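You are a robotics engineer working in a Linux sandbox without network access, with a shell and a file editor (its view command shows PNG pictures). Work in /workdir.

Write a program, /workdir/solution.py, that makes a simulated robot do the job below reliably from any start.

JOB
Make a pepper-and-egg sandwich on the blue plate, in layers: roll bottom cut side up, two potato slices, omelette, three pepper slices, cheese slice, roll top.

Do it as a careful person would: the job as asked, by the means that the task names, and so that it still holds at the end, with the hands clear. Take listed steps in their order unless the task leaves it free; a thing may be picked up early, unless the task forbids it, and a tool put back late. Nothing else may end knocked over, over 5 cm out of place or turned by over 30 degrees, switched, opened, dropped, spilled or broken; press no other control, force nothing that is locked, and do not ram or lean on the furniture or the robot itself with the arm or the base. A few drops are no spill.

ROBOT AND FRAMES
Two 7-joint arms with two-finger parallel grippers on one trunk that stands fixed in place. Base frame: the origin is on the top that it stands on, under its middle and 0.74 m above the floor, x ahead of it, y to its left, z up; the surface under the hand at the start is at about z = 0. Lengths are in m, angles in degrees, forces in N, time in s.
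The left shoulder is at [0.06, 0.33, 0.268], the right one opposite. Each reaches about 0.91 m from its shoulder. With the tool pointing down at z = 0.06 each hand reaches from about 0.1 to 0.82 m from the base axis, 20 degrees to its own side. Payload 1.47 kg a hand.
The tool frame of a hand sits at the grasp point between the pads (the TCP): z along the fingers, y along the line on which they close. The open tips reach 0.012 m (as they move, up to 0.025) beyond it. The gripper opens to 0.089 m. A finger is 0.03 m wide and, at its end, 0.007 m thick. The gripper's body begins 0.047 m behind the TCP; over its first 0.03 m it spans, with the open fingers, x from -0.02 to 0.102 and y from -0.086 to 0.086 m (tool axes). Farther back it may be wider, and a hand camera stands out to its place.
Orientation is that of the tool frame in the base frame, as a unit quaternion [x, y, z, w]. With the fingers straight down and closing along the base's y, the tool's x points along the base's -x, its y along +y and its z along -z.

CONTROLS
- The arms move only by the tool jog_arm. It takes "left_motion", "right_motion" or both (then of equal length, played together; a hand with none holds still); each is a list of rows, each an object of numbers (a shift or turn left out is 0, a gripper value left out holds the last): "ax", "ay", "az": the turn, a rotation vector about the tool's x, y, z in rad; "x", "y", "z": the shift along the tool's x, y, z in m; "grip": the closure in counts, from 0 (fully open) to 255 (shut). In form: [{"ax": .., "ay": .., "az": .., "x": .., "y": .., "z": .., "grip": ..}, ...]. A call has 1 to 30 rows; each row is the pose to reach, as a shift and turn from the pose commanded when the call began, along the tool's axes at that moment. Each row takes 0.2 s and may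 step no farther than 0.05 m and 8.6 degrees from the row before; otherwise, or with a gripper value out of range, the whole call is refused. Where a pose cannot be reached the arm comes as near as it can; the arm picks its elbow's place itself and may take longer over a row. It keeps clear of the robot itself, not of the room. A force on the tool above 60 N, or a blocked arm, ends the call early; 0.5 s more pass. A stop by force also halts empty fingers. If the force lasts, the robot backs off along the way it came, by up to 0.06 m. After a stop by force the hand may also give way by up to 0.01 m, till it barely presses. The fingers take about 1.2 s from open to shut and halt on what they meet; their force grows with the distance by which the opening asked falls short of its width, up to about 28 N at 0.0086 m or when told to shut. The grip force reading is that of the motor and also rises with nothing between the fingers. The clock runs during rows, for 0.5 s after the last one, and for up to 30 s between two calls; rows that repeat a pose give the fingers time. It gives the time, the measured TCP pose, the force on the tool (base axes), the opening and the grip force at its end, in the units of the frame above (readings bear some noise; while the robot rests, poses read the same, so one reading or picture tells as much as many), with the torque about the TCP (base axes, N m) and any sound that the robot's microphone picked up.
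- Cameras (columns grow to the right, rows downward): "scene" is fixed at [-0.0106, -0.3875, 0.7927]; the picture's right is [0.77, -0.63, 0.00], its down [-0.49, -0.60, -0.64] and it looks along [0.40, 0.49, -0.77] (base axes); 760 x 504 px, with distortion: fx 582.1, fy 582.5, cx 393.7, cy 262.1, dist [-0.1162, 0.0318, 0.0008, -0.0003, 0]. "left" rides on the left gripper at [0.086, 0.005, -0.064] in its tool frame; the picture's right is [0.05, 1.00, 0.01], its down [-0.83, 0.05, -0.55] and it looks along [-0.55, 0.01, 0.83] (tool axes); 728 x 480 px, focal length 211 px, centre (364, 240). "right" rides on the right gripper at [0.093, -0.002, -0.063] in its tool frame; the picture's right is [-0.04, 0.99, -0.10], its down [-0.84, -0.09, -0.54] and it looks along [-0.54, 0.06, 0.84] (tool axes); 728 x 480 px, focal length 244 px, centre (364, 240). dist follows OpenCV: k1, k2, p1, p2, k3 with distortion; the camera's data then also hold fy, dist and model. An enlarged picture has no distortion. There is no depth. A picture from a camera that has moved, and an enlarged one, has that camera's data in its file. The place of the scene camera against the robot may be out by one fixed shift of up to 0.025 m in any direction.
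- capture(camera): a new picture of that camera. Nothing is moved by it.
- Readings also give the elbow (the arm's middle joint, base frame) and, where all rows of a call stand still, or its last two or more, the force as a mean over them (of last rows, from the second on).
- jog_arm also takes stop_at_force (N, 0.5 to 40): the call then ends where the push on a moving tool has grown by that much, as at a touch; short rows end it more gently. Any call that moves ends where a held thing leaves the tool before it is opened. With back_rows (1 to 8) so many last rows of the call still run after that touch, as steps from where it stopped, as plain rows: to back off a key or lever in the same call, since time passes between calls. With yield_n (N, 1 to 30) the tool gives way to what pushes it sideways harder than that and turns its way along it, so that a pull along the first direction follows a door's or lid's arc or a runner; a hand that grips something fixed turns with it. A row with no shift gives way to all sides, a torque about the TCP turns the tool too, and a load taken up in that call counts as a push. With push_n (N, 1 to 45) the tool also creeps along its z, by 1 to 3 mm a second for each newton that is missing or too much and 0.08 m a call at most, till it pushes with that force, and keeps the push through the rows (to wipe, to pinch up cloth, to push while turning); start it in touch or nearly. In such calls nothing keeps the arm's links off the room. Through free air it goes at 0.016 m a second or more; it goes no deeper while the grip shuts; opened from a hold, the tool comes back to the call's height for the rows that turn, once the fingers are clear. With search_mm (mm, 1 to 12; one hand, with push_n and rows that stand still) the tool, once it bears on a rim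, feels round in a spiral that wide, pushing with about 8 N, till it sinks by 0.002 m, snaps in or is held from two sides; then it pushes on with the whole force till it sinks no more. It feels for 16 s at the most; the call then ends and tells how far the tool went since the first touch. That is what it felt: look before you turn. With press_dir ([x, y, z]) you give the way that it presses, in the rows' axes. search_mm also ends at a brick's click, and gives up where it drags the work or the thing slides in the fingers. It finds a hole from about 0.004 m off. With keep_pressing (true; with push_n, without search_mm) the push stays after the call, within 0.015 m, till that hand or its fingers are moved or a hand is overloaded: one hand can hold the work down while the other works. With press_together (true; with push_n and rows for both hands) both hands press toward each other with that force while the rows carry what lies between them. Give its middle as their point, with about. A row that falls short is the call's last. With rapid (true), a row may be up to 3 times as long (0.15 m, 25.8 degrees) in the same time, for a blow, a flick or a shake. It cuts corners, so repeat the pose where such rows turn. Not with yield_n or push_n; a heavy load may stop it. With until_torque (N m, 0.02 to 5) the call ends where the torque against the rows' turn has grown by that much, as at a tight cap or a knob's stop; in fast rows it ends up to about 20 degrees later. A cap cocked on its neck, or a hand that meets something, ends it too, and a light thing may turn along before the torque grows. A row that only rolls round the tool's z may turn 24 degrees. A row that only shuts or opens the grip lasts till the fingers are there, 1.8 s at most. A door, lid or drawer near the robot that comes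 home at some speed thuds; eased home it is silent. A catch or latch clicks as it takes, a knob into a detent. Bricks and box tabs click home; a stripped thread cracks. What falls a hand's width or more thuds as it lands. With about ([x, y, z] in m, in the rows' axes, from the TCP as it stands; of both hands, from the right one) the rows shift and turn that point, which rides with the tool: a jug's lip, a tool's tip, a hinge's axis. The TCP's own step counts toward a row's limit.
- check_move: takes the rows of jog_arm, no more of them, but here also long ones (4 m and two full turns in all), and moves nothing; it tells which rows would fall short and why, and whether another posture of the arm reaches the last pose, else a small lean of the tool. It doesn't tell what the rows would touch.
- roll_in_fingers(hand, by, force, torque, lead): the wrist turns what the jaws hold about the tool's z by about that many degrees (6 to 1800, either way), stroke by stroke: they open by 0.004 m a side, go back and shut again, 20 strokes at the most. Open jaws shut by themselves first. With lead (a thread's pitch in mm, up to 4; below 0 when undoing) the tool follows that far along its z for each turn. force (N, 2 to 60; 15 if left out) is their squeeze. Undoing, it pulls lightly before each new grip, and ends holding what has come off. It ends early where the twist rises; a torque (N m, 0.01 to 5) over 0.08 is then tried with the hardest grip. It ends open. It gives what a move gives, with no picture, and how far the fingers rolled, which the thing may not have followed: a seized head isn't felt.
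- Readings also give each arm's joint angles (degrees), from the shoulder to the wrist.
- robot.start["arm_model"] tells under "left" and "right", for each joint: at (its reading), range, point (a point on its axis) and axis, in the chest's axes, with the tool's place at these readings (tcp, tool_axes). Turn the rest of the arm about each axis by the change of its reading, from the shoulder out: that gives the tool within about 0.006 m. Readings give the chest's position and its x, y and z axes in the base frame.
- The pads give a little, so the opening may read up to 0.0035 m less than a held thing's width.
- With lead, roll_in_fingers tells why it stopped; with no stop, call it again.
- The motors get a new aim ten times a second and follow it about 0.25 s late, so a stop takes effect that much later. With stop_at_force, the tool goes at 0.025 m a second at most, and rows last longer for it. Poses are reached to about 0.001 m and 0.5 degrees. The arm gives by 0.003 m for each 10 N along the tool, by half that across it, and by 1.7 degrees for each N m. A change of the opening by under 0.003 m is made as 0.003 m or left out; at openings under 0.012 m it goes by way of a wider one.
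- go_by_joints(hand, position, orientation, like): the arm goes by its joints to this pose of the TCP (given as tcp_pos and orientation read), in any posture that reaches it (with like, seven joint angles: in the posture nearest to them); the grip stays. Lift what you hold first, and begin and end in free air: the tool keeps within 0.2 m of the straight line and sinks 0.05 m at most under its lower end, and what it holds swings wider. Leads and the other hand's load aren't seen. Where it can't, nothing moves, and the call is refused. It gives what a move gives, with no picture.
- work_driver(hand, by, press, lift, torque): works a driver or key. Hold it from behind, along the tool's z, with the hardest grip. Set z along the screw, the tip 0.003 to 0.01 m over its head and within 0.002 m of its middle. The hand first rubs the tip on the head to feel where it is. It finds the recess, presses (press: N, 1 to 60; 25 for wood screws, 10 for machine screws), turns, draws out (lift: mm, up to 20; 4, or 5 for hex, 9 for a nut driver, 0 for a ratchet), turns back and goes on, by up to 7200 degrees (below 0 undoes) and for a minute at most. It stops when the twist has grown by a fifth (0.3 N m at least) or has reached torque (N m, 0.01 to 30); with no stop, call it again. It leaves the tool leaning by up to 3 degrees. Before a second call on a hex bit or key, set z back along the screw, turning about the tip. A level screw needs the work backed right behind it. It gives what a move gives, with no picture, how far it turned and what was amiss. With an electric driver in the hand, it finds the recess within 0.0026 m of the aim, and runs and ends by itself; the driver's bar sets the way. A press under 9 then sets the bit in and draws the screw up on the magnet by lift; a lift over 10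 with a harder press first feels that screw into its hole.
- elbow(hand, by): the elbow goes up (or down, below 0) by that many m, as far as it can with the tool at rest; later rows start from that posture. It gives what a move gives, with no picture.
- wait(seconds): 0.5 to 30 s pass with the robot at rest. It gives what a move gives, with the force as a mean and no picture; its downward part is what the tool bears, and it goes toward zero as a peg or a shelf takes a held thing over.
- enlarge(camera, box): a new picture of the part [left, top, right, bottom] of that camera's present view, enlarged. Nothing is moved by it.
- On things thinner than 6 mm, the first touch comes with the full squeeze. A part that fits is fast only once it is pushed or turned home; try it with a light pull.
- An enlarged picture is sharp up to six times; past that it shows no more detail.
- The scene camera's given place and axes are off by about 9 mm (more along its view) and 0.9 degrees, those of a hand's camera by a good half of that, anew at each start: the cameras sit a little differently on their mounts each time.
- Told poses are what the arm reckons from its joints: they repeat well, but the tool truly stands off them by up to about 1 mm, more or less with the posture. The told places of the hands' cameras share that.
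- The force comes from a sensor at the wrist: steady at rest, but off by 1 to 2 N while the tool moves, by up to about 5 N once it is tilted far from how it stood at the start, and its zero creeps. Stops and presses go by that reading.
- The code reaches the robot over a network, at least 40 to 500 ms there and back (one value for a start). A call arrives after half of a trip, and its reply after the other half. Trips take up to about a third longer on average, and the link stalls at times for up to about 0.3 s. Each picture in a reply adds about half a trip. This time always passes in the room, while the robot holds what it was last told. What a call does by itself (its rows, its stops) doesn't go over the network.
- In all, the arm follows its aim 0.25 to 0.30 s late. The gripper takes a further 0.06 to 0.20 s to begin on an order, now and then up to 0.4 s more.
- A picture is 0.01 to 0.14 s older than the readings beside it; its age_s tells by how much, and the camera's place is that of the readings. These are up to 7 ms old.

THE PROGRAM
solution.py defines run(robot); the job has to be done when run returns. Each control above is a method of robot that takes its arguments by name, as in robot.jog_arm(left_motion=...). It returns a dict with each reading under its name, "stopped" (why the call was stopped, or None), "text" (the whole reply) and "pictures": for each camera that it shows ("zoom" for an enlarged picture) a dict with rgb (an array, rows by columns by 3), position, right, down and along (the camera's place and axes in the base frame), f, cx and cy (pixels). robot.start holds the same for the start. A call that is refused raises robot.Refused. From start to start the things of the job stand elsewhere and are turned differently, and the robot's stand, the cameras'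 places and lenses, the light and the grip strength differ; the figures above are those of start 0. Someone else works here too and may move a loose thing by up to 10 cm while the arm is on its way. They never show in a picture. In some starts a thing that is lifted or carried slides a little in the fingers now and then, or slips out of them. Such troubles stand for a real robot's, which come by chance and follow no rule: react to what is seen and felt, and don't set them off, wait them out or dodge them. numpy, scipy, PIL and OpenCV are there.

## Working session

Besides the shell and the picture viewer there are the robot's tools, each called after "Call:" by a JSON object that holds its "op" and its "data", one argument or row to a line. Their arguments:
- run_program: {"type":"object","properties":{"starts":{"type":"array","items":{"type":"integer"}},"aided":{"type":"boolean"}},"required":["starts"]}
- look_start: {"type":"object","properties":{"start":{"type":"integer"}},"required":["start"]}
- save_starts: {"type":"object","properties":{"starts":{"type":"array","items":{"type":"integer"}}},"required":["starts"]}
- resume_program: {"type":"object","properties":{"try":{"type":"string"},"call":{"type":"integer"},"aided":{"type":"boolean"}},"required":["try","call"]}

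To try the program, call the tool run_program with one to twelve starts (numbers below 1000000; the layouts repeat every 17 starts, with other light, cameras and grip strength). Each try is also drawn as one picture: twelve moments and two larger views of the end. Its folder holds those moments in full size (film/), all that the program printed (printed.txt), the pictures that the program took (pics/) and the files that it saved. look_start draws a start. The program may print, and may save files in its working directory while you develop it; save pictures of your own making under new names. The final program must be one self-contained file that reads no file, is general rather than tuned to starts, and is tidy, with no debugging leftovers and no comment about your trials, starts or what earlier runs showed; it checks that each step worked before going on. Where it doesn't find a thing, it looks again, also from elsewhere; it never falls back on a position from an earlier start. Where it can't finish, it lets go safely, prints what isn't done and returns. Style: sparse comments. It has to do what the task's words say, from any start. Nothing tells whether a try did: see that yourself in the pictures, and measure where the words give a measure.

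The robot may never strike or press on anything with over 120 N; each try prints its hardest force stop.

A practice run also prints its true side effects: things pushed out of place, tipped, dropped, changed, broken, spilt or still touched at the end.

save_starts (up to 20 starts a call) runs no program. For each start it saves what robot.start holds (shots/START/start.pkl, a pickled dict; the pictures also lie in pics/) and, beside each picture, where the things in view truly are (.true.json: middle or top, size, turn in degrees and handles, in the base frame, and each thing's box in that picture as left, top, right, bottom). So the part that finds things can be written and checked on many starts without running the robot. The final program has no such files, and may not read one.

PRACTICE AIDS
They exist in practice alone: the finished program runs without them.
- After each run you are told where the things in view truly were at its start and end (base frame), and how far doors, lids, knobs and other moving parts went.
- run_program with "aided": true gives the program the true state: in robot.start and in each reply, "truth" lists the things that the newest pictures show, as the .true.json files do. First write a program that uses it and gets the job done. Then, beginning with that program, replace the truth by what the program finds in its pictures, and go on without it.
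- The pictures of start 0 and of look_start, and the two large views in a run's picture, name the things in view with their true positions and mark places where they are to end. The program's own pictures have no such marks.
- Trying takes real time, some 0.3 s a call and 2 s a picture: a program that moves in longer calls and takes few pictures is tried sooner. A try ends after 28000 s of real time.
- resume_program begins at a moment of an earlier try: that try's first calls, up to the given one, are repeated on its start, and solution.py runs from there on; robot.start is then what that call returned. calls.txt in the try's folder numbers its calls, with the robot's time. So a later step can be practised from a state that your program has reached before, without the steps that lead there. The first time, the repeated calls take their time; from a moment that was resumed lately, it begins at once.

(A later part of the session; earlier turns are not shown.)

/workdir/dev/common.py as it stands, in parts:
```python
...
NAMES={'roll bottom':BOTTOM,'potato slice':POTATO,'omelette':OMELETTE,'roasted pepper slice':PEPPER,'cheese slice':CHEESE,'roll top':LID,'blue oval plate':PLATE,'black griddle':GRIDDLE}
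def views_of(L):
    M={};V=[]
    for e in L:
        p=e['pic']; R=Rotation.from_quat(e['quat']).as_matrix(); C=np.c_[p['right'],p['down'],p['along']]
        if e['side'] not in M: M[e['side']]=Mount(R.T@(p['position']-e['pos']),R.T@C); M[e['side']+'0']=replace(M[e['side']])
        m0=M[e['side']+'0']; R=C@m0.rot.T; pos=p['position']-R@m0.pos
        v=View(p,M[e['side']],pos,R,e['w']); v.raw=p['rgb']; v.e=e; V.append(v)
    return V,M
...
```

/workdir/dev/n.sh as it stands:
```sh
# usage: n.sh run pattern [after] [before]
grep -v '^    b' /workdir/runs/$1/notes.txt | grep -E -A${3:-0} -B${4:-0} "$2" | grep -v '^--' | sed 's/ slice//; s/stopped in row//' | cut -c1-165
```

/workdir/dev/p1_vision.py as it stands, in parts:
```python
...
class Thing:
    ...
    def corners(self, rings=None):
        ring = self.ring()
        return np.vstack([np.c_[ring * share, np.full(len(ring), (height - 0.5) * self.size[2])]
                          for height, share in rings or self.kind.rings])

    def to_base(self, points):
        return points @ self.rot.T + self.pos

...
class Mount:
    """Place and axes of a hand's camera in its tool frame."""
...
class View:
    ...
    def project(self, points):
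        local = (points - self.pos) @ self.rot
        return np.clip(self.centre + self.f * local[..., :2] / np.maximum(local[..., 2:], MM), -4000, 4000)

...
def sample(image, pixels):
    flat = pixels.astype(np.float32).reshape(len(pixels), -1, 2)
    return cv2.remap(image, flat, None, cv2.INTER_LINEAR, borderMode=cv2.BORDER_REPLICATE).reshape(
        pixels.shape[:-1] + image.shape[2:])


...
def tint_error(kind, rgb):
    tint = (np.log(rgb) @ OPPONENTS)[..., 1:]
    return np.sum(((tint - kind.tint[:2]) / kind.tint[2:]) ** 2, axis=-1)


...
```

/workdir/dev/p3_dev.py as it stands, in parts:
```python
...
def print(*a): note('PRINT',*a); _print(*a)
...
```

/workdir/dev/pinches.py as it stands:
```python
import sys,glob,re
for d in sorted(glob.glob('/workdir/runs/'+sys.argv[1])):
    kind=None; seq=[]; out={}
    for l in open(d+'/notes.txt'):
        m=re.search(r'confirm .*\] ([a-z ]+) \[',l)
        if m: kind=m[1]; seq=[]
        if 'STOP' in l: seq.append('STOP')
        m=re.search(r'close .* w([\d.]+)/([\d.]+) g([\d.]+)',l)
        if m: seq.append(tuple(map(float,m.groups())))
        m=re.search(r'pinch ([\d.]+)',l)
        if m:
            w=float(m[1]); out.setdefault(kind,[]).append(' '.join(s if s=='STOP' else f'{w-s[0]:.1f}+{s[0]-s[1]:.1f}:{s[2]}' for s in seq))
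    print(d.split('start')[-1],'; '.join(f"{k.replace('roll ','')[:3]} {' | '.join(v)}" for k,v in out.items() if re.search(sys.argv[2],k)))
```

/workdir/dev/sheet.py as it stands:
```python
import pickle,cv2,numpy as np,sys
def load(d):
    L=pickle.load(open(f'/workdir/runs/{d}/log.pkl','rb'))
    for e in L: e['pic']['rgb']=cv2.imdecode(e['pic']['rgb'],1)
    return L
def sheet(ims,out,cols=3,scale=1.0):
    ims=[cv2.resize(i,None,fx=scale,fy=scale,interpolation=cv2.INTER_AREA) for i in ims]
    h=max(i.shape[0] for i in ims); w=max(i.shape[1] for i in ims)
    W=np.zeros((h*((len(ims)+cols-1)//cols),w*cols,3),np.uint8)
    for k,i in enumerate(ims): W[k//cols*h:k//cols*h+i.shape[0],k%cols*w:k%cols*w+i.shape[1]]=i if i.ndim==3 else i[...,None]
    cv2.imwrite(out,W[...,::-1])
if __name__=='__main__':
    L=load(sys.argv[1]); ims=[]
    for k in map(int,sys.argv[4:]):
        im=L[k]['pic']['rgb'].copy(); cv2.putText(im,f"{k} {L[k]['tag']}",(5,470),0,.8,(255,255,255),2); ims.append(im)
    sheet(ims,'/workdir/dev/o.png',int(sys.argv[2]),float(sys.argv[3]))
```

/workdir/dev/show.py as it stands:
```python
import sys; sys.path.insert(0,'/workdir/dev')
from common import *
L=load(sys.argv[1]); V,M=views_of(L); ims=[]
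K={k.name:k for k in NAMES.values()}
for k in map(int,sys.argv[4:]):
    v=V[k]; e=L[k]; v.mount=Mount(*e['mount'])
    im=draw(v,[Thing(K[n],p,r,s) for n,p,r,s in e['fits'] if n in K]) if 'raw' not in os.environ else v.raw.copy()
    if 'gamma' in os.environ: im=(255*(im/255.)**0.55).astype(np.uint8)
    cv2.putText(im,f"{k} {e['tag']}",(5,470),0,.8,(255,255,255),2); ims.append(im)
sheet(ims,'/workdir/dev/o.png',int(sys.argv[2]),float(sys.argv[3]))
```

```bash
cd /workdir; echo ---24; bash dev/n.sh 023_start24 'PRINT' 0 9 | grep -v carry; echo ---21;  bash dev/n.sh 023_start21 'PRINT' 2 6
```

```text
---24
  #30 is_gone b0.92 v1.0 d[0.8 0.5 -0.2] pepper [337.4 -8.9 55.7] y-179 t0 s[64.4 19.8] ERR [0.4 0.1 -1.3] y0 t0
  feel True left [0.4 0.3 5.7] t319.4 [334.8 26.4 79.7] w18.5/15.8 g7.3 Fz0.7
  #31 check b0.91 v1.0 d[1.1 0.0 -1.1] pepper [336.9 27.1 55.4] y-178 t1 s[64.2 20.0] ERR [0.9 1.1 -1.6] y-0 t1
GRIP right (0, 0) merit 0.9 gaps 9.5 lean -0
  #32 confirm b0.92 v1.0 d[0.8 -0.5 -0.1] pepper [450.4 -207.8 13.2] y99 t0 s[64.8 19.7] ERR [-0.6 0.2 0.2] y0 t0
  feel True left [0.2 -0.1 12.0] t339.5 [448.4 -208.3 42.3] w29.0/29.3 g0.1 Fz1.4
update [33, 34, 35]
PRINT Trying again: the pepper has something in the fingers' way.
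GRIP right (90, 0) merit -15.9 gaps 9.0 lean -0
  #36 confirm b0.35 v1.0 d[1.1 -4.0 0.1] pepper [328.0 -2.1 46.7] y1 t0 s[62.4 18.0] ERR [-10.0 7.9 -10.3] y-0 t0
update [37, 38, 39]
PRINT Trying again: the pepper is no longer where it was seen.
  #43 check b0.91 v1.0 d[0.8 1.1 -0.2] pepper [339.2 -7.6 56.3] y1 t0 s[64.2 18.4] ERR [1.2 1.4 -0.7] y0 t0
GRIP right (0, 0) merit 1.0 gaps 9.5 lean -0
  #44 confirm b0.92 v1.0 d[0.9 -0.3 -0.1] pepper [450.4 -207.1 14.3] y99 t0 s[64.5 19.0] ERR [-0.6 0.9 1.3] y0 t0
  feel True left [-0.4 -0.5 10.6] t433.8 [447.8 -208.0 41.9] w28.4/28.5 g0.0 Fz1.3
  #45 confirm b0.85 v1.0 d[0.4 0.2 -0.2] pepper [450.2 -206.7 14.1] y99 t0 s[64.4 18.9] ERR [-0.8 1.3 1.1] y0 t0
    close t436.6 [448.8 -207.6 42.9] w14.5/14.9 g0.0 Fz0.5
    close t437.8 [448.8 -207.5 42.9] w11.6/11.4 g0.1 Fz0.5
  pinch 14.9 False t437.8 [448.8 -207.5 42.9] w11.6/11.4 g0.1 Fz0.5 right [ -3   9  20 142  -6  30 -78]
update [46, 47, 48]
PRINT Trying again: the pepper was not caught.
---21
  #21 confirm b0.83 v0.9 d[-0.3 -0.0 -0.1] omelette [344.2 -353.5 12.2] y12 t0 s[140.8 56.9] ERR [1.2 0.5 -1.8] y0 t0
    close t219.6 [344.2 -351.6 37.4] w55.4/53.4 g3.6 Fz0.4
  pinch 53.4 True t219.6 [344.2 -351.6 37.4] w55.4/53.4 g3.6 Fz0.4 right [-13 -10  10 166   3  24 -19]
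  carry [0.2 0.1 0.1] t221.6 [344.4 -351.5 87.3] w55.4/53.4 g3.5 Fz-1.0
  STOP  9 (right hand): the held thing left the tool; the commanded  t223.7 [359.5 -240.7 87.0] w54.1/53.4 g0.0 Fz0.1
update [22, 23, 24]
PRINT Trying again: the omelette slipped out of the fingers.
GRIP right (0, -0.009) merit 9.3 gaps 14.0 lean -0
  #25 confirm b0.85 v1.0 d[-0.9 -0.6 0.2] omelette [353.3 -277.5 18.9] y31 t0 s[143.3 56.7] ERR [0.3 0.5 -0.1] y0 t-5
  carry [-0.1 1.1 0.5] t266.3 [319.0 -13.6 70.1] w56.1/54.0 g5.4 Fz-0.8
  feel True left [0.6 0.7 7.2] t269.1 [319.7 -14.0 60.8] w56.1/54.0 g6.3 Fz0.4
  #28 check b0.75 v1.0 d[0.0 0.9 0.1] omelette [321.2 -23.1 43.9] y106 t0 s[141.7 56.6] ERR [0.2 -0.1 0.9] y1 t0
GRIP left (0, 0) merit 12.0 gaps 14.0 lean -0
  #29 confirm b0.02 v1.0 d[-0.1 4.4 0.0] pepper [284.2 -234.6 10.8] y0 t0 s[62.8 20.3] ERR [-26.8 19.4 -0.2] y1 t0
update [30, 31, 32]
PRINT Trying again: the pepper is no longer where it was seen.
GRIP right (0, -0.009) merit 8.2 gaps 12.5 lean -0
  #33 confirm b0.81 v1.0 d[-1.2 -0.9 -0.2] pepper [311.0 -253.9 10.4] y-1 t0 s[62.3 19.0] ERR [-0.0 0.1 -0.6] y-0 t0
  #47 measure_held b0.82 v0.8 d[-0.6 0.2 1.6] cheese [394.5 -5.2 83.2] y106 t0 s[125.3 49.2] ERR [0.5 -1.2 2.2] y-0 t0
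  #47 is_gone b0.66 v0.8 d[0.1 -1.1 -0.5] pepper [321.4 -21.7 54.5] y-165 t1 s[63.1 19.0] ERR [0.4 1.3 -0.5] y0 t1
  #47 is_gone b0.65 v1.0 d[0.0 1.1 -0.3] pepper [328.1 -59.1 55.7] y-165 t0 s[58.7 19.0] ERR [1.1 0.9 0.7] y0 t0
  #47 is_gone b0.70 v0.6 d[-0.7 -0.5 -0.3] pepper [313.0 12.5 54.7] y-166 t1 s[63.0 20.2] ERR [2.0 1.5 -0.3] y0 t1
  STOP  5 (left hand): the held thing left the tool; the commanded p t515.8 [320.9 -23.7 101.6] w47.9/48.1 g0.0 Fz-0.5
update [48, 49, 50]
PRINT Trying again: the cheese slipped out of the fingers.
GRIP left (0, -0.009) merit 9.3 gaps 14.0 lean -0
  #51 confirm b0.91 v1.0 d[0.5 -0.1 0.2] cheese [342.0 -15.4 61.2] y105 t0 s[127.2 50.9] ERR [-0.0 1.6 -0.8] y0 t0
```

```bash
cd /workdir; grep -n -A70 '#32 confirm' runs/023_start24/notes.txt | grep -v -E 'carry|potato|roll|cheese|blue plate|omelette|close' | sed 's/ slice//' | cut -c1-150; bash dev/n.sh 023_start24 'was not caught' 8 0; python3 dev/show.py 023_start24 3 0.7 32 33 34 35 45 50
```

```text
115:  #32 confirm b0.92 v1.0 d[0.8 -0.5 -0.1] pepper [450.4 -207.8 13.2] y99 t0 s[64.8 19.7] ERR [-0.6 0.2 0.2] y0 t0
116-  feel True left [0.2 -0.1 12.0] t339.5 [448.4 -208.3 42.3] w29.0/29.3 g0.1 Fz1.4
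117-update [33, 34, 35]
121-    b0.70  griddle [358.0 -255.2 8.1] y0 t0 s[233.1 221.0] ERR [8.0 -0.2 -2.9] y-90 t0
122-    b0.92  pepper [450.3 -208.0 14.3] y99 t0 s[65.0 19.0] ERR [-0.7 -0.0 1.3] y0 t0
123-    b0.63  pepper [326.6 1.8 46.5] y5 t0 s[62.2 18.0] ERR [-11.4 11.8 -10.5] y4 t0
128-    b0.44 S pepper [336.9 27.1 55.4] y-178 t1 s[64.2 20.0] ERR [0.9 1.1 -1.6] y-0 t1
129-PRINT Trying again: the pepper has something in the fingers' way.
130-GRIP right (90, 0) merit -15.9 gaps 9.0 lean -0
131-  #36 confirm b0.35 v1.0 d[1.1 -4.0 0.1] pepper [328.0 -2.1 46.7] y1 t0 s[62.4 18.0] ERR [-10.0 7.9 -10.3] y-0 t0
132-update [37, 38, 39]
136-    b0.72  griddle [358.0 -255.2 8.1] y0 t0 s[233.1 221.0] ERR [8.0 -0.2 -2.9] y-90 t0
137-    b0.90  pepper [450.3 -208.0 14.3] y99 t0 s[65.0 19.0] ERR [-0.7 -0.0 1.3] y0 t0
138-    b0.92  pepper [337.9 -8.7 57.1] y1 t0 s[64.3 18.4] ERR [-0.1 1.3 0.1] y0 t0
143-    b0.83 S pepper [336.9 27.1 55.4] y-178 t1 s[64.2 20.0] ERR [0.9 1.1 -1.6] y-0 t1
144-PRINT Trying again: the pepper is no longer where it was seen.
145-GRIP right (0, -0.009) merit 6.4 gaps 11.6 lean -0
146-  #40 confirm b0.93 v1.0 d[-0.3 0.1 -0.1] pepper [337.7 -8.6 57.0] y1 t0 s[63.4 18.4] ERR [-0.3 1.4 -0.0] y0 t0
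147-  feel True left [0.2 0.1 4.2] t400.8 [346.9 -9.5 78.2] w29.7/29.9 g0.2 Fz1.5
148-  #41 confirm b0.84 v1.0 d[-0.1 -0.2 -0.1] pepper [337.5 -8.7 56.9] y1 t0 s[63.9 18.4] ERR [0.5 1.3 -0.1] y-0 t0
151-  pinch 14.3 True t404.9 [346.9 -9.8 80.3] w18.8/16.4 g4.7 Fz0.6 right [  14    8   34  136   -8   38 -127]
154-  #42 measure_held b0.81 v0.6 d[0.2 0.8 -0.4] pepper [414.3 -6.4 81.6] y1 t0 s[64.2 18.3] ERR [0.3 0.6 -0.4] y-1 t0
155-  #42 measure_held b0.83 v0.6 d[1.8 1.2 -2.2] pepper [415.9 -6.0 79.7] y1 t1 s[64.3 18.4] ERR [1.9 1.0 -2.3] y-1 t1
157-  #42 is_gone b0.73 v1.0 d[1.9 -0.7 -0.3] pepper [335.0 27.8 55.1] y-178 t1 s[64.2 20.0] ERR [-1.0 0.8 -1.9] y0 t1
160-  feel True left [-0.1 0.3 7.6] t413.8 [347.7 -8.3 80.4] w18.8/16.4 g5.4 Fz1.2
161-  #43 check b0.91 v1.0 d[0.8 1.1 -0.2] pepper [339.2 -7.6 56.3] y1 t0 s[64.2 18.4] ERR [1.2 1.4 -0.7] y0 t0
162-GRIP right (0, 0) merit 1.0 gaps 9.5 lean -0
163-  #44 confirm b0.92 v1.0 d[0.9 -0.3 -0.1] pepper [450.4 -207.1 14.3] y99 t0 s[64.5 19.0] ERR [-0.6 0.9 1.3] y0 t0
164-  feel True left [-0.4 -0.5 10.6] t433.8 [447.8 -208.0 41.9] w28.4/28.5 g0.0 Fz1.3
165-  #45 confirm b0.85 v1.0 d[0.4 0.2 -0.2] pepper [450.2 -206.7 14.1] y99 t0 s[64.4 18.9] ERR [-0.8 1.3 1.1] y0 t0
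168-  pinch 14.9 False t437.8 [448.8 -207.5 42.9] w11.6/11.4 g0.1 Fz0.5 right [ -3   9  20 142  -6  30 -78]
169-update [46, 47, 48]
173-    b0.70  griddle [358.0 -255.2 8.1] y0 t0 s[233.1 221.0] ERR [8.0 -0.2 -2.9] y-90 t0
174-    b0.92  pepper [450.3 -208.2 13.7] y99 t0 s[64.9 19.1] ERR [-0.7 -0.2 0.7] y0 t0
179-    b0.43 S pepper [339.2 -7.6 56.3] y1 t0 s[64.2 18.4] ERR [1.2 1.4 -0.7] y0 t0
180-    b0.45 S pepper [336.9 27.1 55.4] y-178 t1 s[64.2 20.0] ERR [0.9 0.1 -1.6] y-0 t1
181-PRINT Trying again: the pepper was not caught.
182-GRIP right (0, -0.009) merit -0.5 gaps 9.5 lean -0
183-  #49 confirm b0.91 v1.0 d[0.6 -0.1 -0.0] pepper [450.3 -207.6 13.7] y100 t0 s[64.6 19.2] ERR [-0.7 0.4 0.7] y1 t0
184-  feel True left [-0.7 0.3 6.4] t470.1 [445.9 -198.8 37.1] w28.4/28.6 g0.0 Fz0.7
185-  #50 confirm b0.89 v0.8 d[0.5 0.0 -0.0] pepper [450.2 -207.1 13.7] y99 t0 s[64.8 19.1] ERR [-0.8 0.9 0.7] y-0 t0
PRINT Trying again: the pepper was not caught.
GRIP right (0, -0.009) merit -0.5 gaps 9.5 lean -0
  #49 confirm b0.91 v1.0 d[0.6 -0.1 -0.0] pepper [450.3 -207.6 13.7] y100 t0 s[64.6 19.2] ERR [-0.7 0.4 0.7] y1 t0
  feel True left [-0.7 0.3 6.4] t470.1 [445.9 -198.8 37.1] w28.4/28.6 g0.0 Fz0.7
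  #50 confirm b0.89 v0.8 d[0.5 0.0 -0.0] pepper [450.2 -207.1 13.7] y99 t0 s[64.8 19.1] ERR [-0.8 0.9 0.7] y-0 t0
    close t472.8 [445.8 -198.8 39.3] w17.5/15.1 g7.5 Fz0.7
  pinch 15.1 True t472.8 [445.8 -198.8 39.3] w17.5/15.1 g7.5 Fz0.7 right [ -5  10  23 142  -8  29 -74]
  carry [0.0 -0.5 0.4] t475.2 [445.8 -199.3 109.3] w17.5/15.1 g7.4 Fz0.6
  carry [-0.3 0.1 -0.4] t479.7 [404.9 -43.5 108.9] w17.5/15.1 g7.2 Fz0.7
```

View /workdir/dev/o.png

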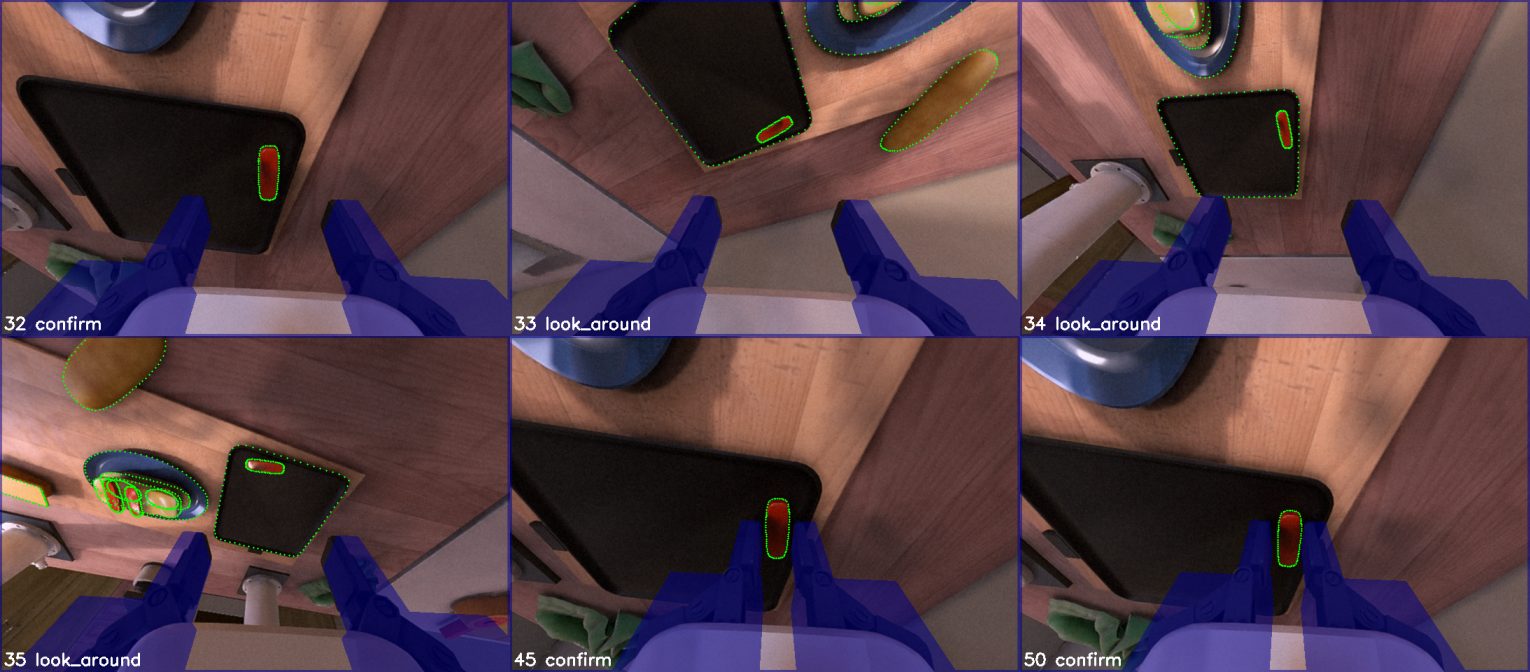

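```bash
cd /workdir; cat dev/common.py; cat > dev/slides.py <<'E'
import sys,glob,pickle,numpy as np
from scipy.spatial.transform import Rotation as R
for d in sorted(glob.glob('/workdir/runs/'+sys.argv[1])):
    try: L=pickle.load(open(d+'/log.pkl','rb'))
    except Exception: continue
    out=[]
    for a,b in zip(L,L[1:]):
        if a['tag']=='confirm' and b['tag'] in('place','measure_held'):
            def rel(e):
                r=R.from_quat(e['quat']).as_matrix()
                c=[t for t in e['truth'] if t['name'] in('roll bottom','potato slice','omelette','roasted pepper slice','cheese slice','roll top')]
                if not c: return None,None
                t=min(c,key=lambda t:np.linalg.norm(t['centre']-(e['pos']+0.02*r[:,2])))
                return t,r.T@(np.array(t['centre'])-e['pos'])
            (t,p),(u,q)=rel(a),rel(b)
            if t is None or u is None: continue
            dd=(q-p)*1000
            if abs(dd[0])>2.5 or abs(dd[2])>2.5 or abs(u['tilt']-t['tilt'])>3: out.append(f"{t['name'][:10]}#{L.index(b) if 0 else [i for i,e in enumerate(L) if e is b][0]} dx{dd[0]:.0f} dz{dd[2]:.0f} t{u['tilt']-t['tilt']:.0f}")
    print(d.split('/')[-1],'; '.join(out))
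E
python3 dev/slides.py '0[12]*'
```

```text
import sys,glob,os,time
sys.path.insert(0,'/workdir/dev')
from sheet import *
for f in sorted(glob.glob('/workdir/dev/p[12]_*.py')): exec(compile(open(f).read(),f,'exec'))
np.set_printoptions(precision=1,suppress=True,linewidth=200)
NAMES={'roll bottom':BOTTOM,'potato slice':POTATO,'omelette':OMELETTE,'roasted pepper slice':PEPPER,'cheese slice':CHEESE,'roll top':LID,'blue oval plate':PLATE,'black griddle':GRIDDLE}
def views_of(L):
    M={};V=[]
    for e in L:
        p=e['pic']; R=Rotation.from_quat(e['quat']).as_matrix(); C=np.c_[p['right'],p['down'],p['along']]
        if e['side'] not in M: M[e['side']]=Mount(R.T@(p['position']-e['pos']),R.T@C); M[e['side']+'0']=replace(M[e['side']])
        m0=M[e['side']+'0']; R=C@m0.rot.T; pos=p['position']-R@m0.pos
        v=View(p,M[e['side']],pos,R,e['w']); v.raw=p['rgb']; v.e=e; V.append(v)
    return V,M
def truths(L):
    out=[]
    for e in L:
        for t in e['truth']:
            if t['name'] in NAMES and not any(o.kind is NAMES[t['name']] and np.linalg.norm(o.pos-t['centre'])<.004 for o in out):
                o=lying(NAMES[t['name']],t['centre'],t['yaw'],t['size']); o.ttilt=t['tilt']; out.append(o)
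    return out
def draw(v,things,k=1):
    im=cv2.resize(v.raw,None,fx=k,fy=k,interpolation=cv2.INTER_CUBIC); m=cv2.resize(v.free,None,fx=k,fy=k)
    im[m==0]=im[m==0]//2+np.uint8([0,0,70])
    for t in things:
        for p in outline(t,v)[1]: cv2.circle(im,tuple(int(round((x+.5)*k-.5)) for x in p),1,(0,255,0),-1)
    return im
018_start0 roll top#42 dx1 dz9 t-8
018_start10 roll botto#10 dx-0 dz2 t-14; roll top#46 dx-1 dz1 t-11
018_start14 
018_start2 potato sli#18 dx3 dz-2 t1
018_start3 roll top#42 dx0 dz7 t1
018_start6 
022_start10 roll botto#10 dx-0 dz2 t-14; roll top#42 dx-0 dz1 t-12
022_start3 
023_start18 roll top#42 dx1 dz1 t-10
023_start19 omelette#26 dx-0 dz3 t6; roll top#46 dx0 dz4 t0
023_start21 roll botto#10 dx-1 dz2 t-10
023_start22 roll botto#10 dx-1 dz1 t-6; potato sli#14 dx3 dz-3 t1; roasted pe#26 dx3 dz-3 t0; cheese sli#50 dx-1 dz4 t5
023_start24 roll botto#10 dx0 dz1 t-6; roll top#59 dx-0 dz1 t-7
023_start25 roll botto#10 dx-0 dz3 t1; roll top#42 dx1 dz2 t-8
023_start26 roll botto#10 dx0 dz2 t-5; roll top#62 dx-1 dz1 t-6
023_start28 roll botto#10 dx-0 dz1 t-6
023_start29 roll botto#10 dx1 dz2 t-12; roll top#42 dx0 dz4 t0
023_start30 roasted pe#39 dx1 dz2 t4
023_start32 roll botto#10 dx-1 dz3 t0
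023_start33 roll botto#10 dx1 dz2 t-10
```

```bash
cd /workdir; bash dev/n.sh 023_start26 '#2[2-7] ' 1 0 | grep -v carry | cut -c1-140; python3 dev/show.py 023_start26 3 0.7 22 23 26 27 30 31
```

```text
  #22 measure_held b0.73 v0.8 d[0.5 0.1 -1.3] omelette [429.6 -24.8 66.1] y75 t0 s[139.3 56.4] ERR [0.6 2.2 -2.9] y0 t0
  #22 measure_held b0.75 v0.8 d[1.9 0.1 -3.6] omelette [430.0 -23.4 63.7] y75 t1 s[139.8 56.6] ERR [1.0 3.6 -5.3] y0 t1
  #22 is_gone b0.92 v0.6 d[0.6 0.3 0.1] blue plate [357.2 -5.1 16.8] y76 t1 s[227.2 139.7] ERR [0.2 0.9 -1.2] y1 t1
  #22 is_gone b0.53 v0.7 d[2.0 -1.0 0.2] potato [364.9 22.0 35.1] y73 t0 s[61.9 44.7] ERR [-0.1 -0.0 -1.9] y-3 t0
  #22 is_gone b0.62 v1.0 d[1.1 0.5 0.2] potato [349.2 -34.5 36.2] y75 t0 s[62.1 44.4] ERR [-0.8 1.5 -5.8] y-1 t-10
  #23 check b0.65 v1.0 d[-0.6 1.8 0.3] omelette [355.7 -7.5 49.3] y77 t0 s[139.9 56.7] ERR [-0.3 2.5 -10.7] y2 t-10
GRIP right (0, 0) merit 12.0 gaps 14.0 lean -0
  #24 confirm b0.95 v1.0 d[-0.2 -0.2 -0.2] pepper [365.8 -199.8 18.7] y126 t0 s[65.1 19.7] ERR [-1.2 1.2 0.7] y0 t0
  feel True left [0.4 0.4 2.5] t273.0 [366.2 -199.4 37.9] w33.9/33.8 g0.2 Fz0.6
  #25 confirm b0.92 v1.0 d[0.5 -0.0 -0.4] pepper [365.5 -199.3 18.3] y126 t0 s[65.1 19.6] ERR [-1.5 1.7 0.3] y-0 t0
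    close t276.1 [366.3 -199.5 40.2] w18.8/15.6 g11.5 Fz0.0
  #26 measure_held b0.75 v0.5 d[-0.3 -0.8 -1.2] pepper [430.7 -25.2 77.4] y165 t1 s[65.6 19.7] ERR [-1.3 0.8 -0.6] y-1 t1
  #26 measure_held b0.77 v0.5 d[-1.9 -0.8 -2.8] pepper [432.2 -25.6 75.8] y166 t1 s[65.9 19.8] ERR [0.2 0.4 -2.2] y-0 t1
  #26 is_gone b0.67 v0.8 d[0.8 0.2 0.4] blue plate [357.4 -4.9 17.1] y75 t1 s[227.2 139.9] ERR [0.4 1.1 -0.9] y-0 t1
  #26 is_gone b0.71 v1.0 d[1.5 0.4 -0.2] omelette [355.6 -6.0 49.1] y77 t0 s[139.8 56.7] ERR [-0.4 4.0 -10.9] y2 t-10
  #27 check b0.95 v1.0 d[-5.9 5.5 0.4] pepper [362.6 -13.4 61.7] y164 t0 s[66.0 19.8] ERR [4.6 -1.4 -10.3] y-0 t-10
GRIP right (0, 0) merit 11.6 gaps 12.8 lean -0
```

View /workdir/dev/o.png

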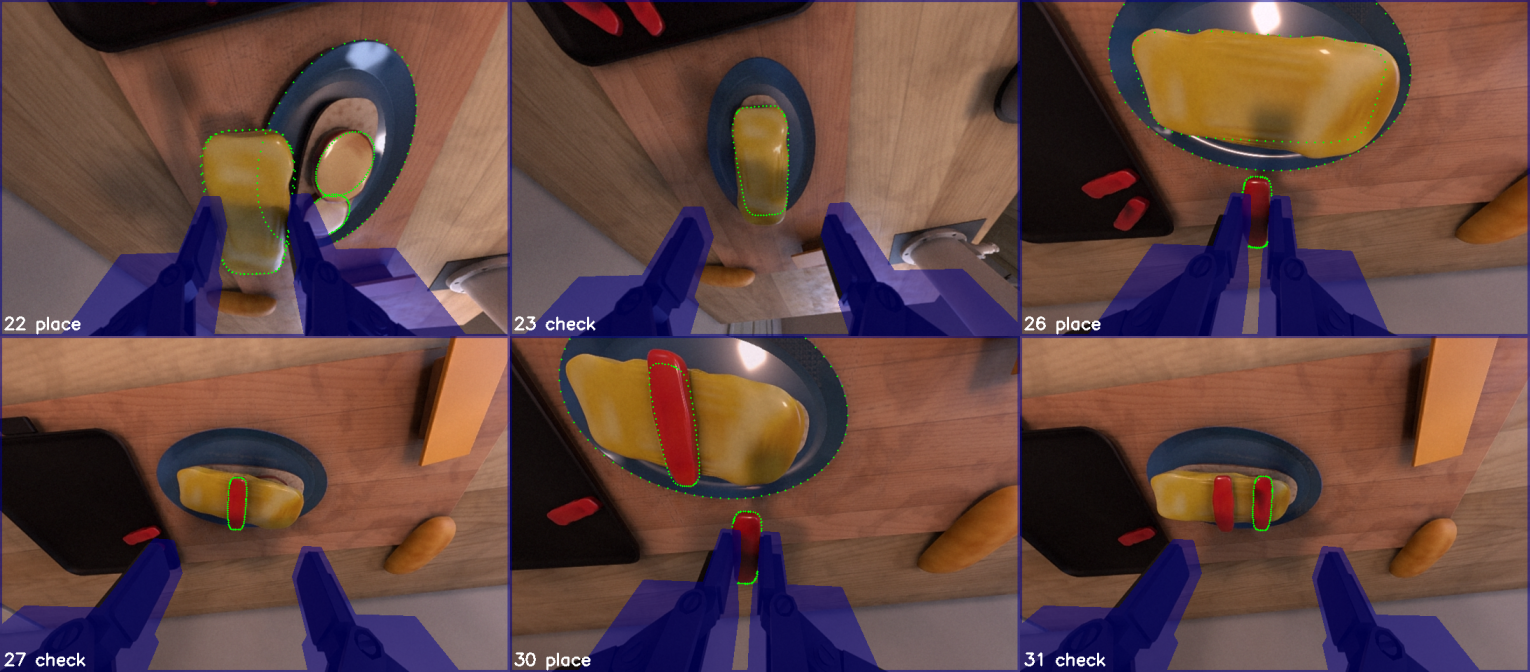

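```bash
cd /workdir; bash dev/n.sh 023_start26 '#(1[1-9]) ' 1 0 | grep -v -E 'carry|is_gone' | cut -c1-140; cat runs/023_start26/printed.txt; python3 - <<'E'
import pickle,glob,numpy as np
for d in sorted(glob.glob('/workdir/runs/023*')):
    L=pickle.load(open(d+'/log.pkl','rb'))
    ch=[e for e in L if e['tag']=='check']
    e=ch[2]
    b=[t for t in ch[0]['truth'] if t['name']=='roll bottom'][0]
    a=np.radians(b['yaw']); R=np.array([[np.cos(a),np.sin(a)],[-np.sin(a),np.cos(a)]])
    print(d[-8:],[( (R@(np.array(t['centre'])-b['centre'])[:2]*1000).round().tolist(),(np.array(t['size'])*1000).round().tolist(),t['tilt']) for t in e['truth'] if t['name']=='potato slice'])
E
```

```text
  #11 check b0.92 v1.0 d[0.3 -0.6 0.4] roll bottom [357.2 -6.8 21.1] y-105 t0 s[159.7 59.0] ERR [1.2 0.2 -1.9] y0 t0
GRIP right (0, 0) merit 12.0 gaps 14.0 lean -0
  #12 confirm b0.85 v1.0 d[-0.3 -0.7 -0.3] potato [362.0 -298.3 17.4] y0 t0 s[61.4 43.9] ERR [-1.0 -0.3 -1.6] y-1 t0
  feel True left [0.6 0.1 4.5] t146.7 [362.6 -298.1 34.3] w58.8/58.7 g0.0 Fz0.7
  #13 confirm b0.83 v1.0 d[-0.5 0.0 -0.3] potato [361.5 -298.3 17.1] y0 t0 s[61.8 43.9] ERR [-1.5 -0.3 -1.9] y-1 t0
    close t149.8 [362.2 -297.8 39.1] w42.8/40.5 g8.0 Fz0.4
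  #14 measure_held b0.82 v0.6 d[-0.3 0.3 -0.3] potato [440.0 6.8 61.8] y74 t1 s[61.8 44.6] ERR [-1.0 -1.2 -2.2] y-2 t1
  #14 measure_held b0.88 v0.6 d[6.4 -0.4 1.8] potato [442.5 13.1 63.9] y74 t4 s[61.9 44.7] ERR [1.5 5.1 -0.1] y-2 t4
  #15 check b0.79 v1.0 d[-6.7 1.0 -0.3] potato [363.4 20.3 34.8] y73 t0 s[61.9 44.7] ERR [-1.6 -0.7 -2.2] y-3 t0
GRIP right (0, 0) merit 12.0 gaps 14.0 lean -0
  #16 confirm b0.83 v1.0 d[-1.2 -0.2 -0.3] potato [440.4 -310.0 17.6] y152 t0 s[61.6 43.6] ERR [0.4 0.0 -1.4] y-2 t0
  feel True left [0.4 0.4 4.2] t185.1 [440.8 -309.5 34.2] w58.8/58.4 g0.0 Fz0.7
  #17 confirm b0.84 v1.0 d[-0.7 -0.2 -0.2] potato [441.0 -310.2 17.4] y153 t0 s[61.8 43.8] ERR [1.0 -0.2 -1.6] y-1 t0
    close t188.7 [440.7 -309.5 38.7] w42.8/40.2 g7.6 Fz-0.1
  #18 measure_held b0.73 v0.6 d[-0.6 0.8 1.3] potato [420.4 -59.2 64.5] y77 t1 s[62.0 44.3] ERR [-0.6 0.8 -1.5] y-0 t1
  #18 measure_held b0.79 v0.6 d[-6.0 0.3 -2.6] potato [419.6 -64.6 60.7] y76 t2 s[62.0 44.4] ERR [-1.4 -4.6 -5.3] y-1 t2
  #19 check b0.64 v1.0 d[3.5 0.1 0.8] potato [349.4 -35.7 36.0] y73 t1 s[62.1 44.5] ERR [-0.6 0.3 -6.0] y-3 t-9
GRIP left (0, 0) merit 8.0 gaps 11.0 lean -0
Trying again: the pepper slice is no longer where it was seen.
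Trying again: the sandwich is not as it was left.
Trying again: the sandwich is not as it was left.
_start18 [([-34.0, 0.0], [62.0, 44.0, 11.0], 0), ([35.0, 1.0], [62.0, 44.0, 11.0], 0)]
_start19 [([34.0, 2.0], [63.0, 44.0, 10.0], 0), ([-27.0, 2.0], [63.0, 44.0, 10.0], 10)]
_start21 [([34.0, 0.0], [62.0, 44.0, 11.0], 0), ([-39.0, 0.0], [62.0, 44.0, 11.0], 0)]
_start22 [([-31.0, -0.0], [58.0, 41.0, 11.0], 0), ([34.0, 0.0], [58.0, 41.0, 11.0], 0)]
_start24 [([33.0, -1.0], [61.0, 43.0, 11.0], 0), ([-33.0, 0.0], [61.0, 43.0, 11.0], 0)]
_start25 [([-35.0, -1.0], [60.0, 43.0, 11.0], 0), ([26.0, -0.0], [60.0, 43.0, 11.0], 0)]
_start26 [([30.0, -1.0], [62.0, 44.0, 11.0], 0), ([-30.0, -2.0], [62.0, 44.0, 11.0], 10)]
_start28 [([33.0, 1.0], [59.0, 42.0, 11.0], 0), ([-42.0, 1.0], [59.0, 42.0, 11.0], 0)]
_start29 [([-32.0, 0.0], [59.0, 42.0, 11.0], 0), ([36.0, -1.0], [59.0, 42.0, 11.0], 0)]
_start30 [([-35.0, 1.0], [67.0, 47.0, 11.0], 0), ([39.0, -0.0], [67.0, 47.0, 11.0], 0)]
_start32 [([35.0, 0.0], [60.0, 43.0, 11.0], 0), ([-28.0, 1.0], [60.0, 43.0, 11.0], 0)]
_start33 [([33.0, 0.0], [64.0, 46.0, 11.0], 0), ([-27.0, -1.0], [64.0, 46.0, 11.0], 0)]
```

```bash
cd /workdir; grep -h -A1 -E '^GRIP \w+ \((90|-?25|-?55)' runs/0[12]*/notes.txt | grep -v '^--' | cut -c1-90 | paste - - | cut -c1-130; python3 - <<'E'
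import glob,json,collections
c=collections.Counter()
for f in sorted(glob.glob('/workdir/shots/*/pics/*.true.json')):
    d=json.load(open(f))
    for t in (d if isinstance(d,list) else d.get('things',[])):
        if 'tilt' in t and any(k in t['name'] for k in('roll','slice','omel')): c[t['name'],t['tilt']]+=1
print(sorted(c.items())); print(sorted(int(x.split('/')[-1]) for x in glob.glob('/workdir/shots/*')))
E
python3 dev/pinches.py '023*' . | tail -20 | cut -c1-200
```

```text
GRIP right (90, -0.009) merit 1.5 gaps 11.1 lean -0	  #16 confirm b0.82 v1.0 d[0.2 2.3 -0.1] potato slice [509.4 -335.1 14.8] y37 
GRIP right (90, 0) merit 8.0 gaps 14.0 lean -0	  #12 confirm b0.82 v1.0 d[-1.9 -1.6 -0.2] potato slice [343.3 -289.8 10.6] y59 t0 
GRIP right (90, -0.009) merit 1.9 gaps 11.3 lean -0	  #16 confirm b0.82 v1.0 d[0.3 2.0 -0.1] potato slice [509.6 -335.3 14.8] y36 
GRIP right (90, 0) merit -15.9 gaps 9.0 lean -0	  #36 confirm b0.35 v1.0 d[1.1 -4.0 0.1] pepper slice [328.0 -2.1 46.7] y1 t0 s[62
GRIP right (-55, 0) merit 4.0 gaps 14.0 lean -0	  #21 confirm b0.69 v1.0 d[-0.8 -0.4 -0.3] potato slice [358.4 -335.6 20.7] y145 t
GRIP right (90, 0.009) merit 5.3 gaps 14.0 lean -0	  #16 confirm b0.86 v1.0 d[-0.3 0.9 -0.1] potato slice [336.2 -313.2 13.4] y148
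[(('cheese slice', 0), 60), (('omelette', 0), 60), (('potato slice', 0), 120), (('roasted pepper slice', 0), 180), (('roll bottom', 0), 36), (('roll bottom', 6), 6), (('roll bottom', 7), 6), (('roll bottom', 10), 3), (('roll bottom', 12), 3), (('roll bottom', 14), 3), (('roll bottom', 15), 3), (('roll top', 0), 36), (('roll top', 7), 3), (('roll top', 8), 6), (('roll top', 12), 12), (('roll top', 15), 3)]
[0, 1, 2, 3, 4, 5, 6, 7, 8, 9, 10, 11, 12, 13, 14, 15, 16, 17, 18, 19]
18 bot -2.8+2.8:7.0; pot -3.7+3.7:10.3 -3.7+2.1:6.0 | -3.8+3.8:10.9 -3.8+2.1:5.8; ome -2.4+2.4:5.2; pep -2.3+2.3:5.1 | -2.1+2.1:4.5 | -2.2+2.2:5.5; che -2.3+2.3:5.8; top -2.7+2.7:6.5
19 bot -2.8+2.8:7.3 -3.1+2.4:6.6; pot -2.0+2.0:7.3 | -2.5+2.5:9.2; ome -4.5+4.5:16.3 -5.6+3.2:9.0; pep -3.6+3.6:12.8 -3.6+2.1:6.6 | -2.9+2.9:9.7 -2.9+2.1:6.8 | -2.8+2.8:10.4 -3.4+2.7:6.1; che -2.8+2.8
21 bot -2.9+2.9:5.5 -3.2+2.4:5.7; pot -3.2+3.2:7.3 -3.2+2.1:5.4 | -3.0+3.0:6.9 -3.0+2.1:5.8; ome -2.0+2.0:3.6 | -3.2+3.2:6.3 -3.2+2.1:5.3; pep -3.2+3.2:6.8 -3.2+2.1:5.8 | -3.2+3.2:6.3 -3.2+2.1:5.8 | -
22 bot -5.0+5.0:9.4 -6.5+3.6:6.6; pot -3.4+3.4:7.3 -3.4+2.1:4.9 | -3.7+3.7:8.6 -3.7+2.1:4.8; ome -3.3+3.3:7.0 -4.1+2.9:5.7; pep -2.7+2.7:5.5 | -2.8+2.8:6.0 | -3.0+3.0:5.9 -3.0+2.1:6.0; che -3.0+3.0:6.
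24 bot -3.1+3.1:7.1 -3.1+2.1:7.0; pot -3.3+3.3:7.8 -3.3+2.1:6.7 | -3.8+3.8:8.3 -3.8+2.1:5.9; ome -3.1+3.1:9.5 -3.8+2.8:6.3; pep -3.1+3.1:5.8 -3.1+2.1:6.7 | -2.7+2.7:7.1 | -4.2+4.2:9.6 -4.5+2.4:4.7 | 0
25 bot -3.4+3.4:8.1 -4.1+2.8:7.3; pot -3.5+3.5:10.7 -3.5+2.1:6.3 | -3.6+3.6:10.6 -3.6+2.1:5.5; ome -3.1+3.1:8.3 -3.1+2.1:6.4; pep -3.4+3.4:10.0 -3.4+2.1:6.6 | -2.8+2.8:7.4 | -3.1+3.1:9.5 -3.1+2.1:6.5;
26 bot -2.8+2.8:7.4 -3.1+2.4:6.6; pot -2.3+2.3:8.0 | -2.6+2.6:7.6; ome -2.3+2.3:6.3; pep -3.2+3.2:11.5 -3.7+2.6:6.6 | -3.2+3.2:9.5 -3.2+2.1:6.2 | -4.9+4.9:14.3 -5.4+2.6:6.9 | -3.8+3.8:12.5 -4.3+2.6:8.
28 bot -2.0+2.0:5.6; pot -3.7+3.7:10.4 -3.7+2.1:3.6 | -4.0+4.0:10.8 -4.0+2.1:3.3; ome -1.8+1.8:6.2; pep -3.4+3.4:10.4 -3.8+2.5:6.4 | -3.8+3.8:10.5 -4.2+2.5:6.2 | -3.1+3.1:10.0 -3.5+2.5:6.6; che -2.9+2
29 bot -1.7+1.7:3.5; pot -3.1+3.1:10.4 -3.1+2.1:5.5 | -3.5+3.5:12.8 -3.5+2.1:6.1; ome -3.9+3.9:14.4 -4.7+2.9:8.6; pep -3.8+3.8:12.5 -3.8+2.1:7.0 | -2.8+2.8:10.9 | -3.3+3.3:10.5 -3.3+2.1:6.6; che -2.2+
30 bot STOP 1.5+-1.5:0.7 3.4+0.1:0.0 | -3.0+3.0:5.3 -3.0+2.1:5.8; pot -2.4+2.4:5.7 | -3.1+3.1:7.6 -3.1+2.1:7.4; ome -2.4+2.4:4.3; pep -2.5+2.5:6.4 | -2.3+2.3:5.0 | -2.4+2.4:4.8; che -4.4+4.4:9.8 -4.4+
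32 bot -1.9+1.9:4.9; pot -2.7+2.7:4.2 | -2.5+2.5:6.9; ome -2.1+2.1:5.8; pep -3.2+3.2:7.4 -3.2+2.1:8.0 | -3.0+3.0:7.6 -3.0+2.1:6.3 | -3.3+3.3:7.6 -3.3+2.1:6.2; che -3.0+3.0:5.8 -3.0+2.1:6.1; top -1.6+1
33 bot -2.5+2.5:6.4; pot -4.3+4.3:10.9 -4.3+2.1:6.3 | -4.4+4.4:13.2 -4.4+2.1:6.3; ome -2.9+2.9:7.2 -2.9+2.1:6.9; pep -2.9+2.9:5.3 -2.9+2.1:5.4 | -3.1+3.1:9.9 -3.1+2.1:6.1 | -2.7+2.7:7.1; che -3.2+3.2:
```

```bash
cd /workdir; cat dev/x1.py dev/x2.py; cat dev/sheet.py; cat > dev/t4.py <<'E'
import sys; sys.path.insert(0,'/workdir/dev')
from common import *
K={k.name:k for k in NAMES.values()}
import collections
res=collections.defaultdict(list)
for d in sorted(glob.glob('/workdir/runs/023*')):
    L=load(d.split('/')[-1]); V,M=views_of(L)
    for i,(e,v) in enumerate(zip(L,V)):
        if e['tag'] not in('place','check','confirm'): continue
        v.mount=Mount(*e['mount'])
        for n,p,r,s in e['fits']:
            t=Thing(K[n],p,r,s)
            px=v.project(t.to_base(t.corners(((0.9,0.35),(0.9,0.6),(0.9,0.8))))); px=px[sample(v.free,px)>0]
            if len(px)<12: continue
            c=sample(v.rgb,px)
            res[n].append((tint_error(t.kind,np.median(c,axis=0)),np.percentile(tint_error(t.kind,c),25),np.percentile(tint_error(t.kind,c),10),int(d[-2:]),i))
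for n,r in res.items():
    r=np.array(r); print(n,len(r),np.median(r[:,:3],axis=0)); print(r[np.argsort(-r[:,0])[:3]])
E
python3 dev/t4.py
```

```text
def run(robot):
    h=Hand(robot,'right'); l=Hand(robot,'left')
    t=Thing(LID,np.array([.1688,.2131,.0202]),np.array(ROT),np.array(LID.size))
    def table():
      print('left',l.read('joint angles'))
      for name,R in (('tilt',t.rot),('flat',turn(91))):
        for a in (0,180):
          out=[]
          for lean in (0,10,20,30):
            rot=R@downward(a); rot=max((rot@turn(s*lean,'y') for s in (1,-1)),key=lambda r:r[1,2])
            s=''
            for z in (0.145,0.12,0.09,0.03):
              p=t.pos-rot[:,2]*.02; p[2]=z
              r=robot.check_move(right_motion=[h.row(p,rot)])
              s+='+' if 'in reach' in r['text'] else '-'
            out.append(f'{lean}:{s}')
          print(name,a,*out)
      return r
    r=table(); print({k:v for k,v in r.items() if k!='text'})
    l.reply=robot.elbow(hand='left',by=0.3); table()
    l.travel(np.array([0.2,0.68,0.3]),downward(150));l.reply=robot.elbow(hand='left',by=0.3); table(); l.look()
    l.travel(np.array([0.47,0.42,0.3]),downward(90)); l.reply=robot.elbow(hand='left',by=0.3);table()
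for k in (POTATO,OMELETTE,PEPPER,CHEESE): PINCH[k]+=2.5*MM
import pickle,cv2,numpy as np,sys
def load(d):
    L=pickle.load(open(f'/workdir/runs/{d}/log.pkl','rb'))
    for e in L: e['pic']['rgb']=cv2.imdecode(e['pic']['rgb'],1)
    return L
def sheet(ims,out,cols=3,scale=1.0):
    ims=[cv2.resize(i,None,fx=scale,fy=scale,interpolation=cv2.INTER_AREA) for i in ims]
    h=max(i.shape[0] for i in ims); w=max(i.shape[1] for i in ims)
    W=np.zeros((h*((len(ims)+cols-1)//cols),w*cols,3),np.uint8)
    for k,i in enumerate(ims): W[k//cols*h:k//cols*h+i.shape[0],k%cols*w:k%cols*w+i.shape[1]]=i if i.ndim==3 else i[...,None]
    cv2.imwrite(out,W[...,::-1])
if __name__=='__main__':
    L=load(sys.argv[1]); ims=[]
    for k in map(int,sys.argv[4:]):
        im=L[k]['pic']['rgb'].copy(); cv2.putText(im,f"{k} {L[k]['tag']}",(5,470),0,.8,(255,255,255),2); ims.append(im)
    sheet(ims,'/workdir/dev/o.png',int(sys.argv[2]),float(sys.argv[3]))
roll bottom 74 [0.6 0.4 0.3]
[[ 3.1  1.7  1.6 26.   9. ]
 [ 2.9  1.9  1.5 26.  10. ]
 [ 2.9  1.9  1.4 26.  10. ]]
blue plate 86 [31.7  2.4  0.5]
[[130.1  32.8   5.5  18.   38. ]
 [ 84.2  50.2   7.9  26.   26. ]
 [ 83.8  34.6   4.   26.   30. ]]
potato slice 149 [0.8 0.6 0.4]
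[[10.2  9.   6.4 22.  22. ]
 [ 8.7  5.8  1.4 18.  22. ]
 [ 8.7  7.   5.2 28.  18. ]]
omelette 72 [1.3 0.9 0.6]
[[ 8.1  2.5  0.3 19.  26. ]
 [ 7.5  2.4  0.3 19.  26. ]
 [ 6.2  2.3  0.8 19.  25. ]]
pepper slice 272 [2.1 1.3 0.8]
[[24.6 14.8  6.9 26.  46. ]
 [23.  22.7 22.1 21.  29. ]
 [21.9 21.3 20.6 26.  32. ]]
cheese slice 92 [0.5 0.3 0.2]
[[ 6.4  3.5  1.2 22.  49. ]
 [ 4.9  2.2  0.7 22.  37. ]
 [ 3.6  2.   0.9 22.  54. ]]
roll top 60 [1.  0.7 0.3]
[[ 6.3  1.1  0.3 19.  45. ]
 [ 5.6  3.2  1.9 18.  43. ]
 [ 5.3  2.3  0.9 18.  40. ]]
```

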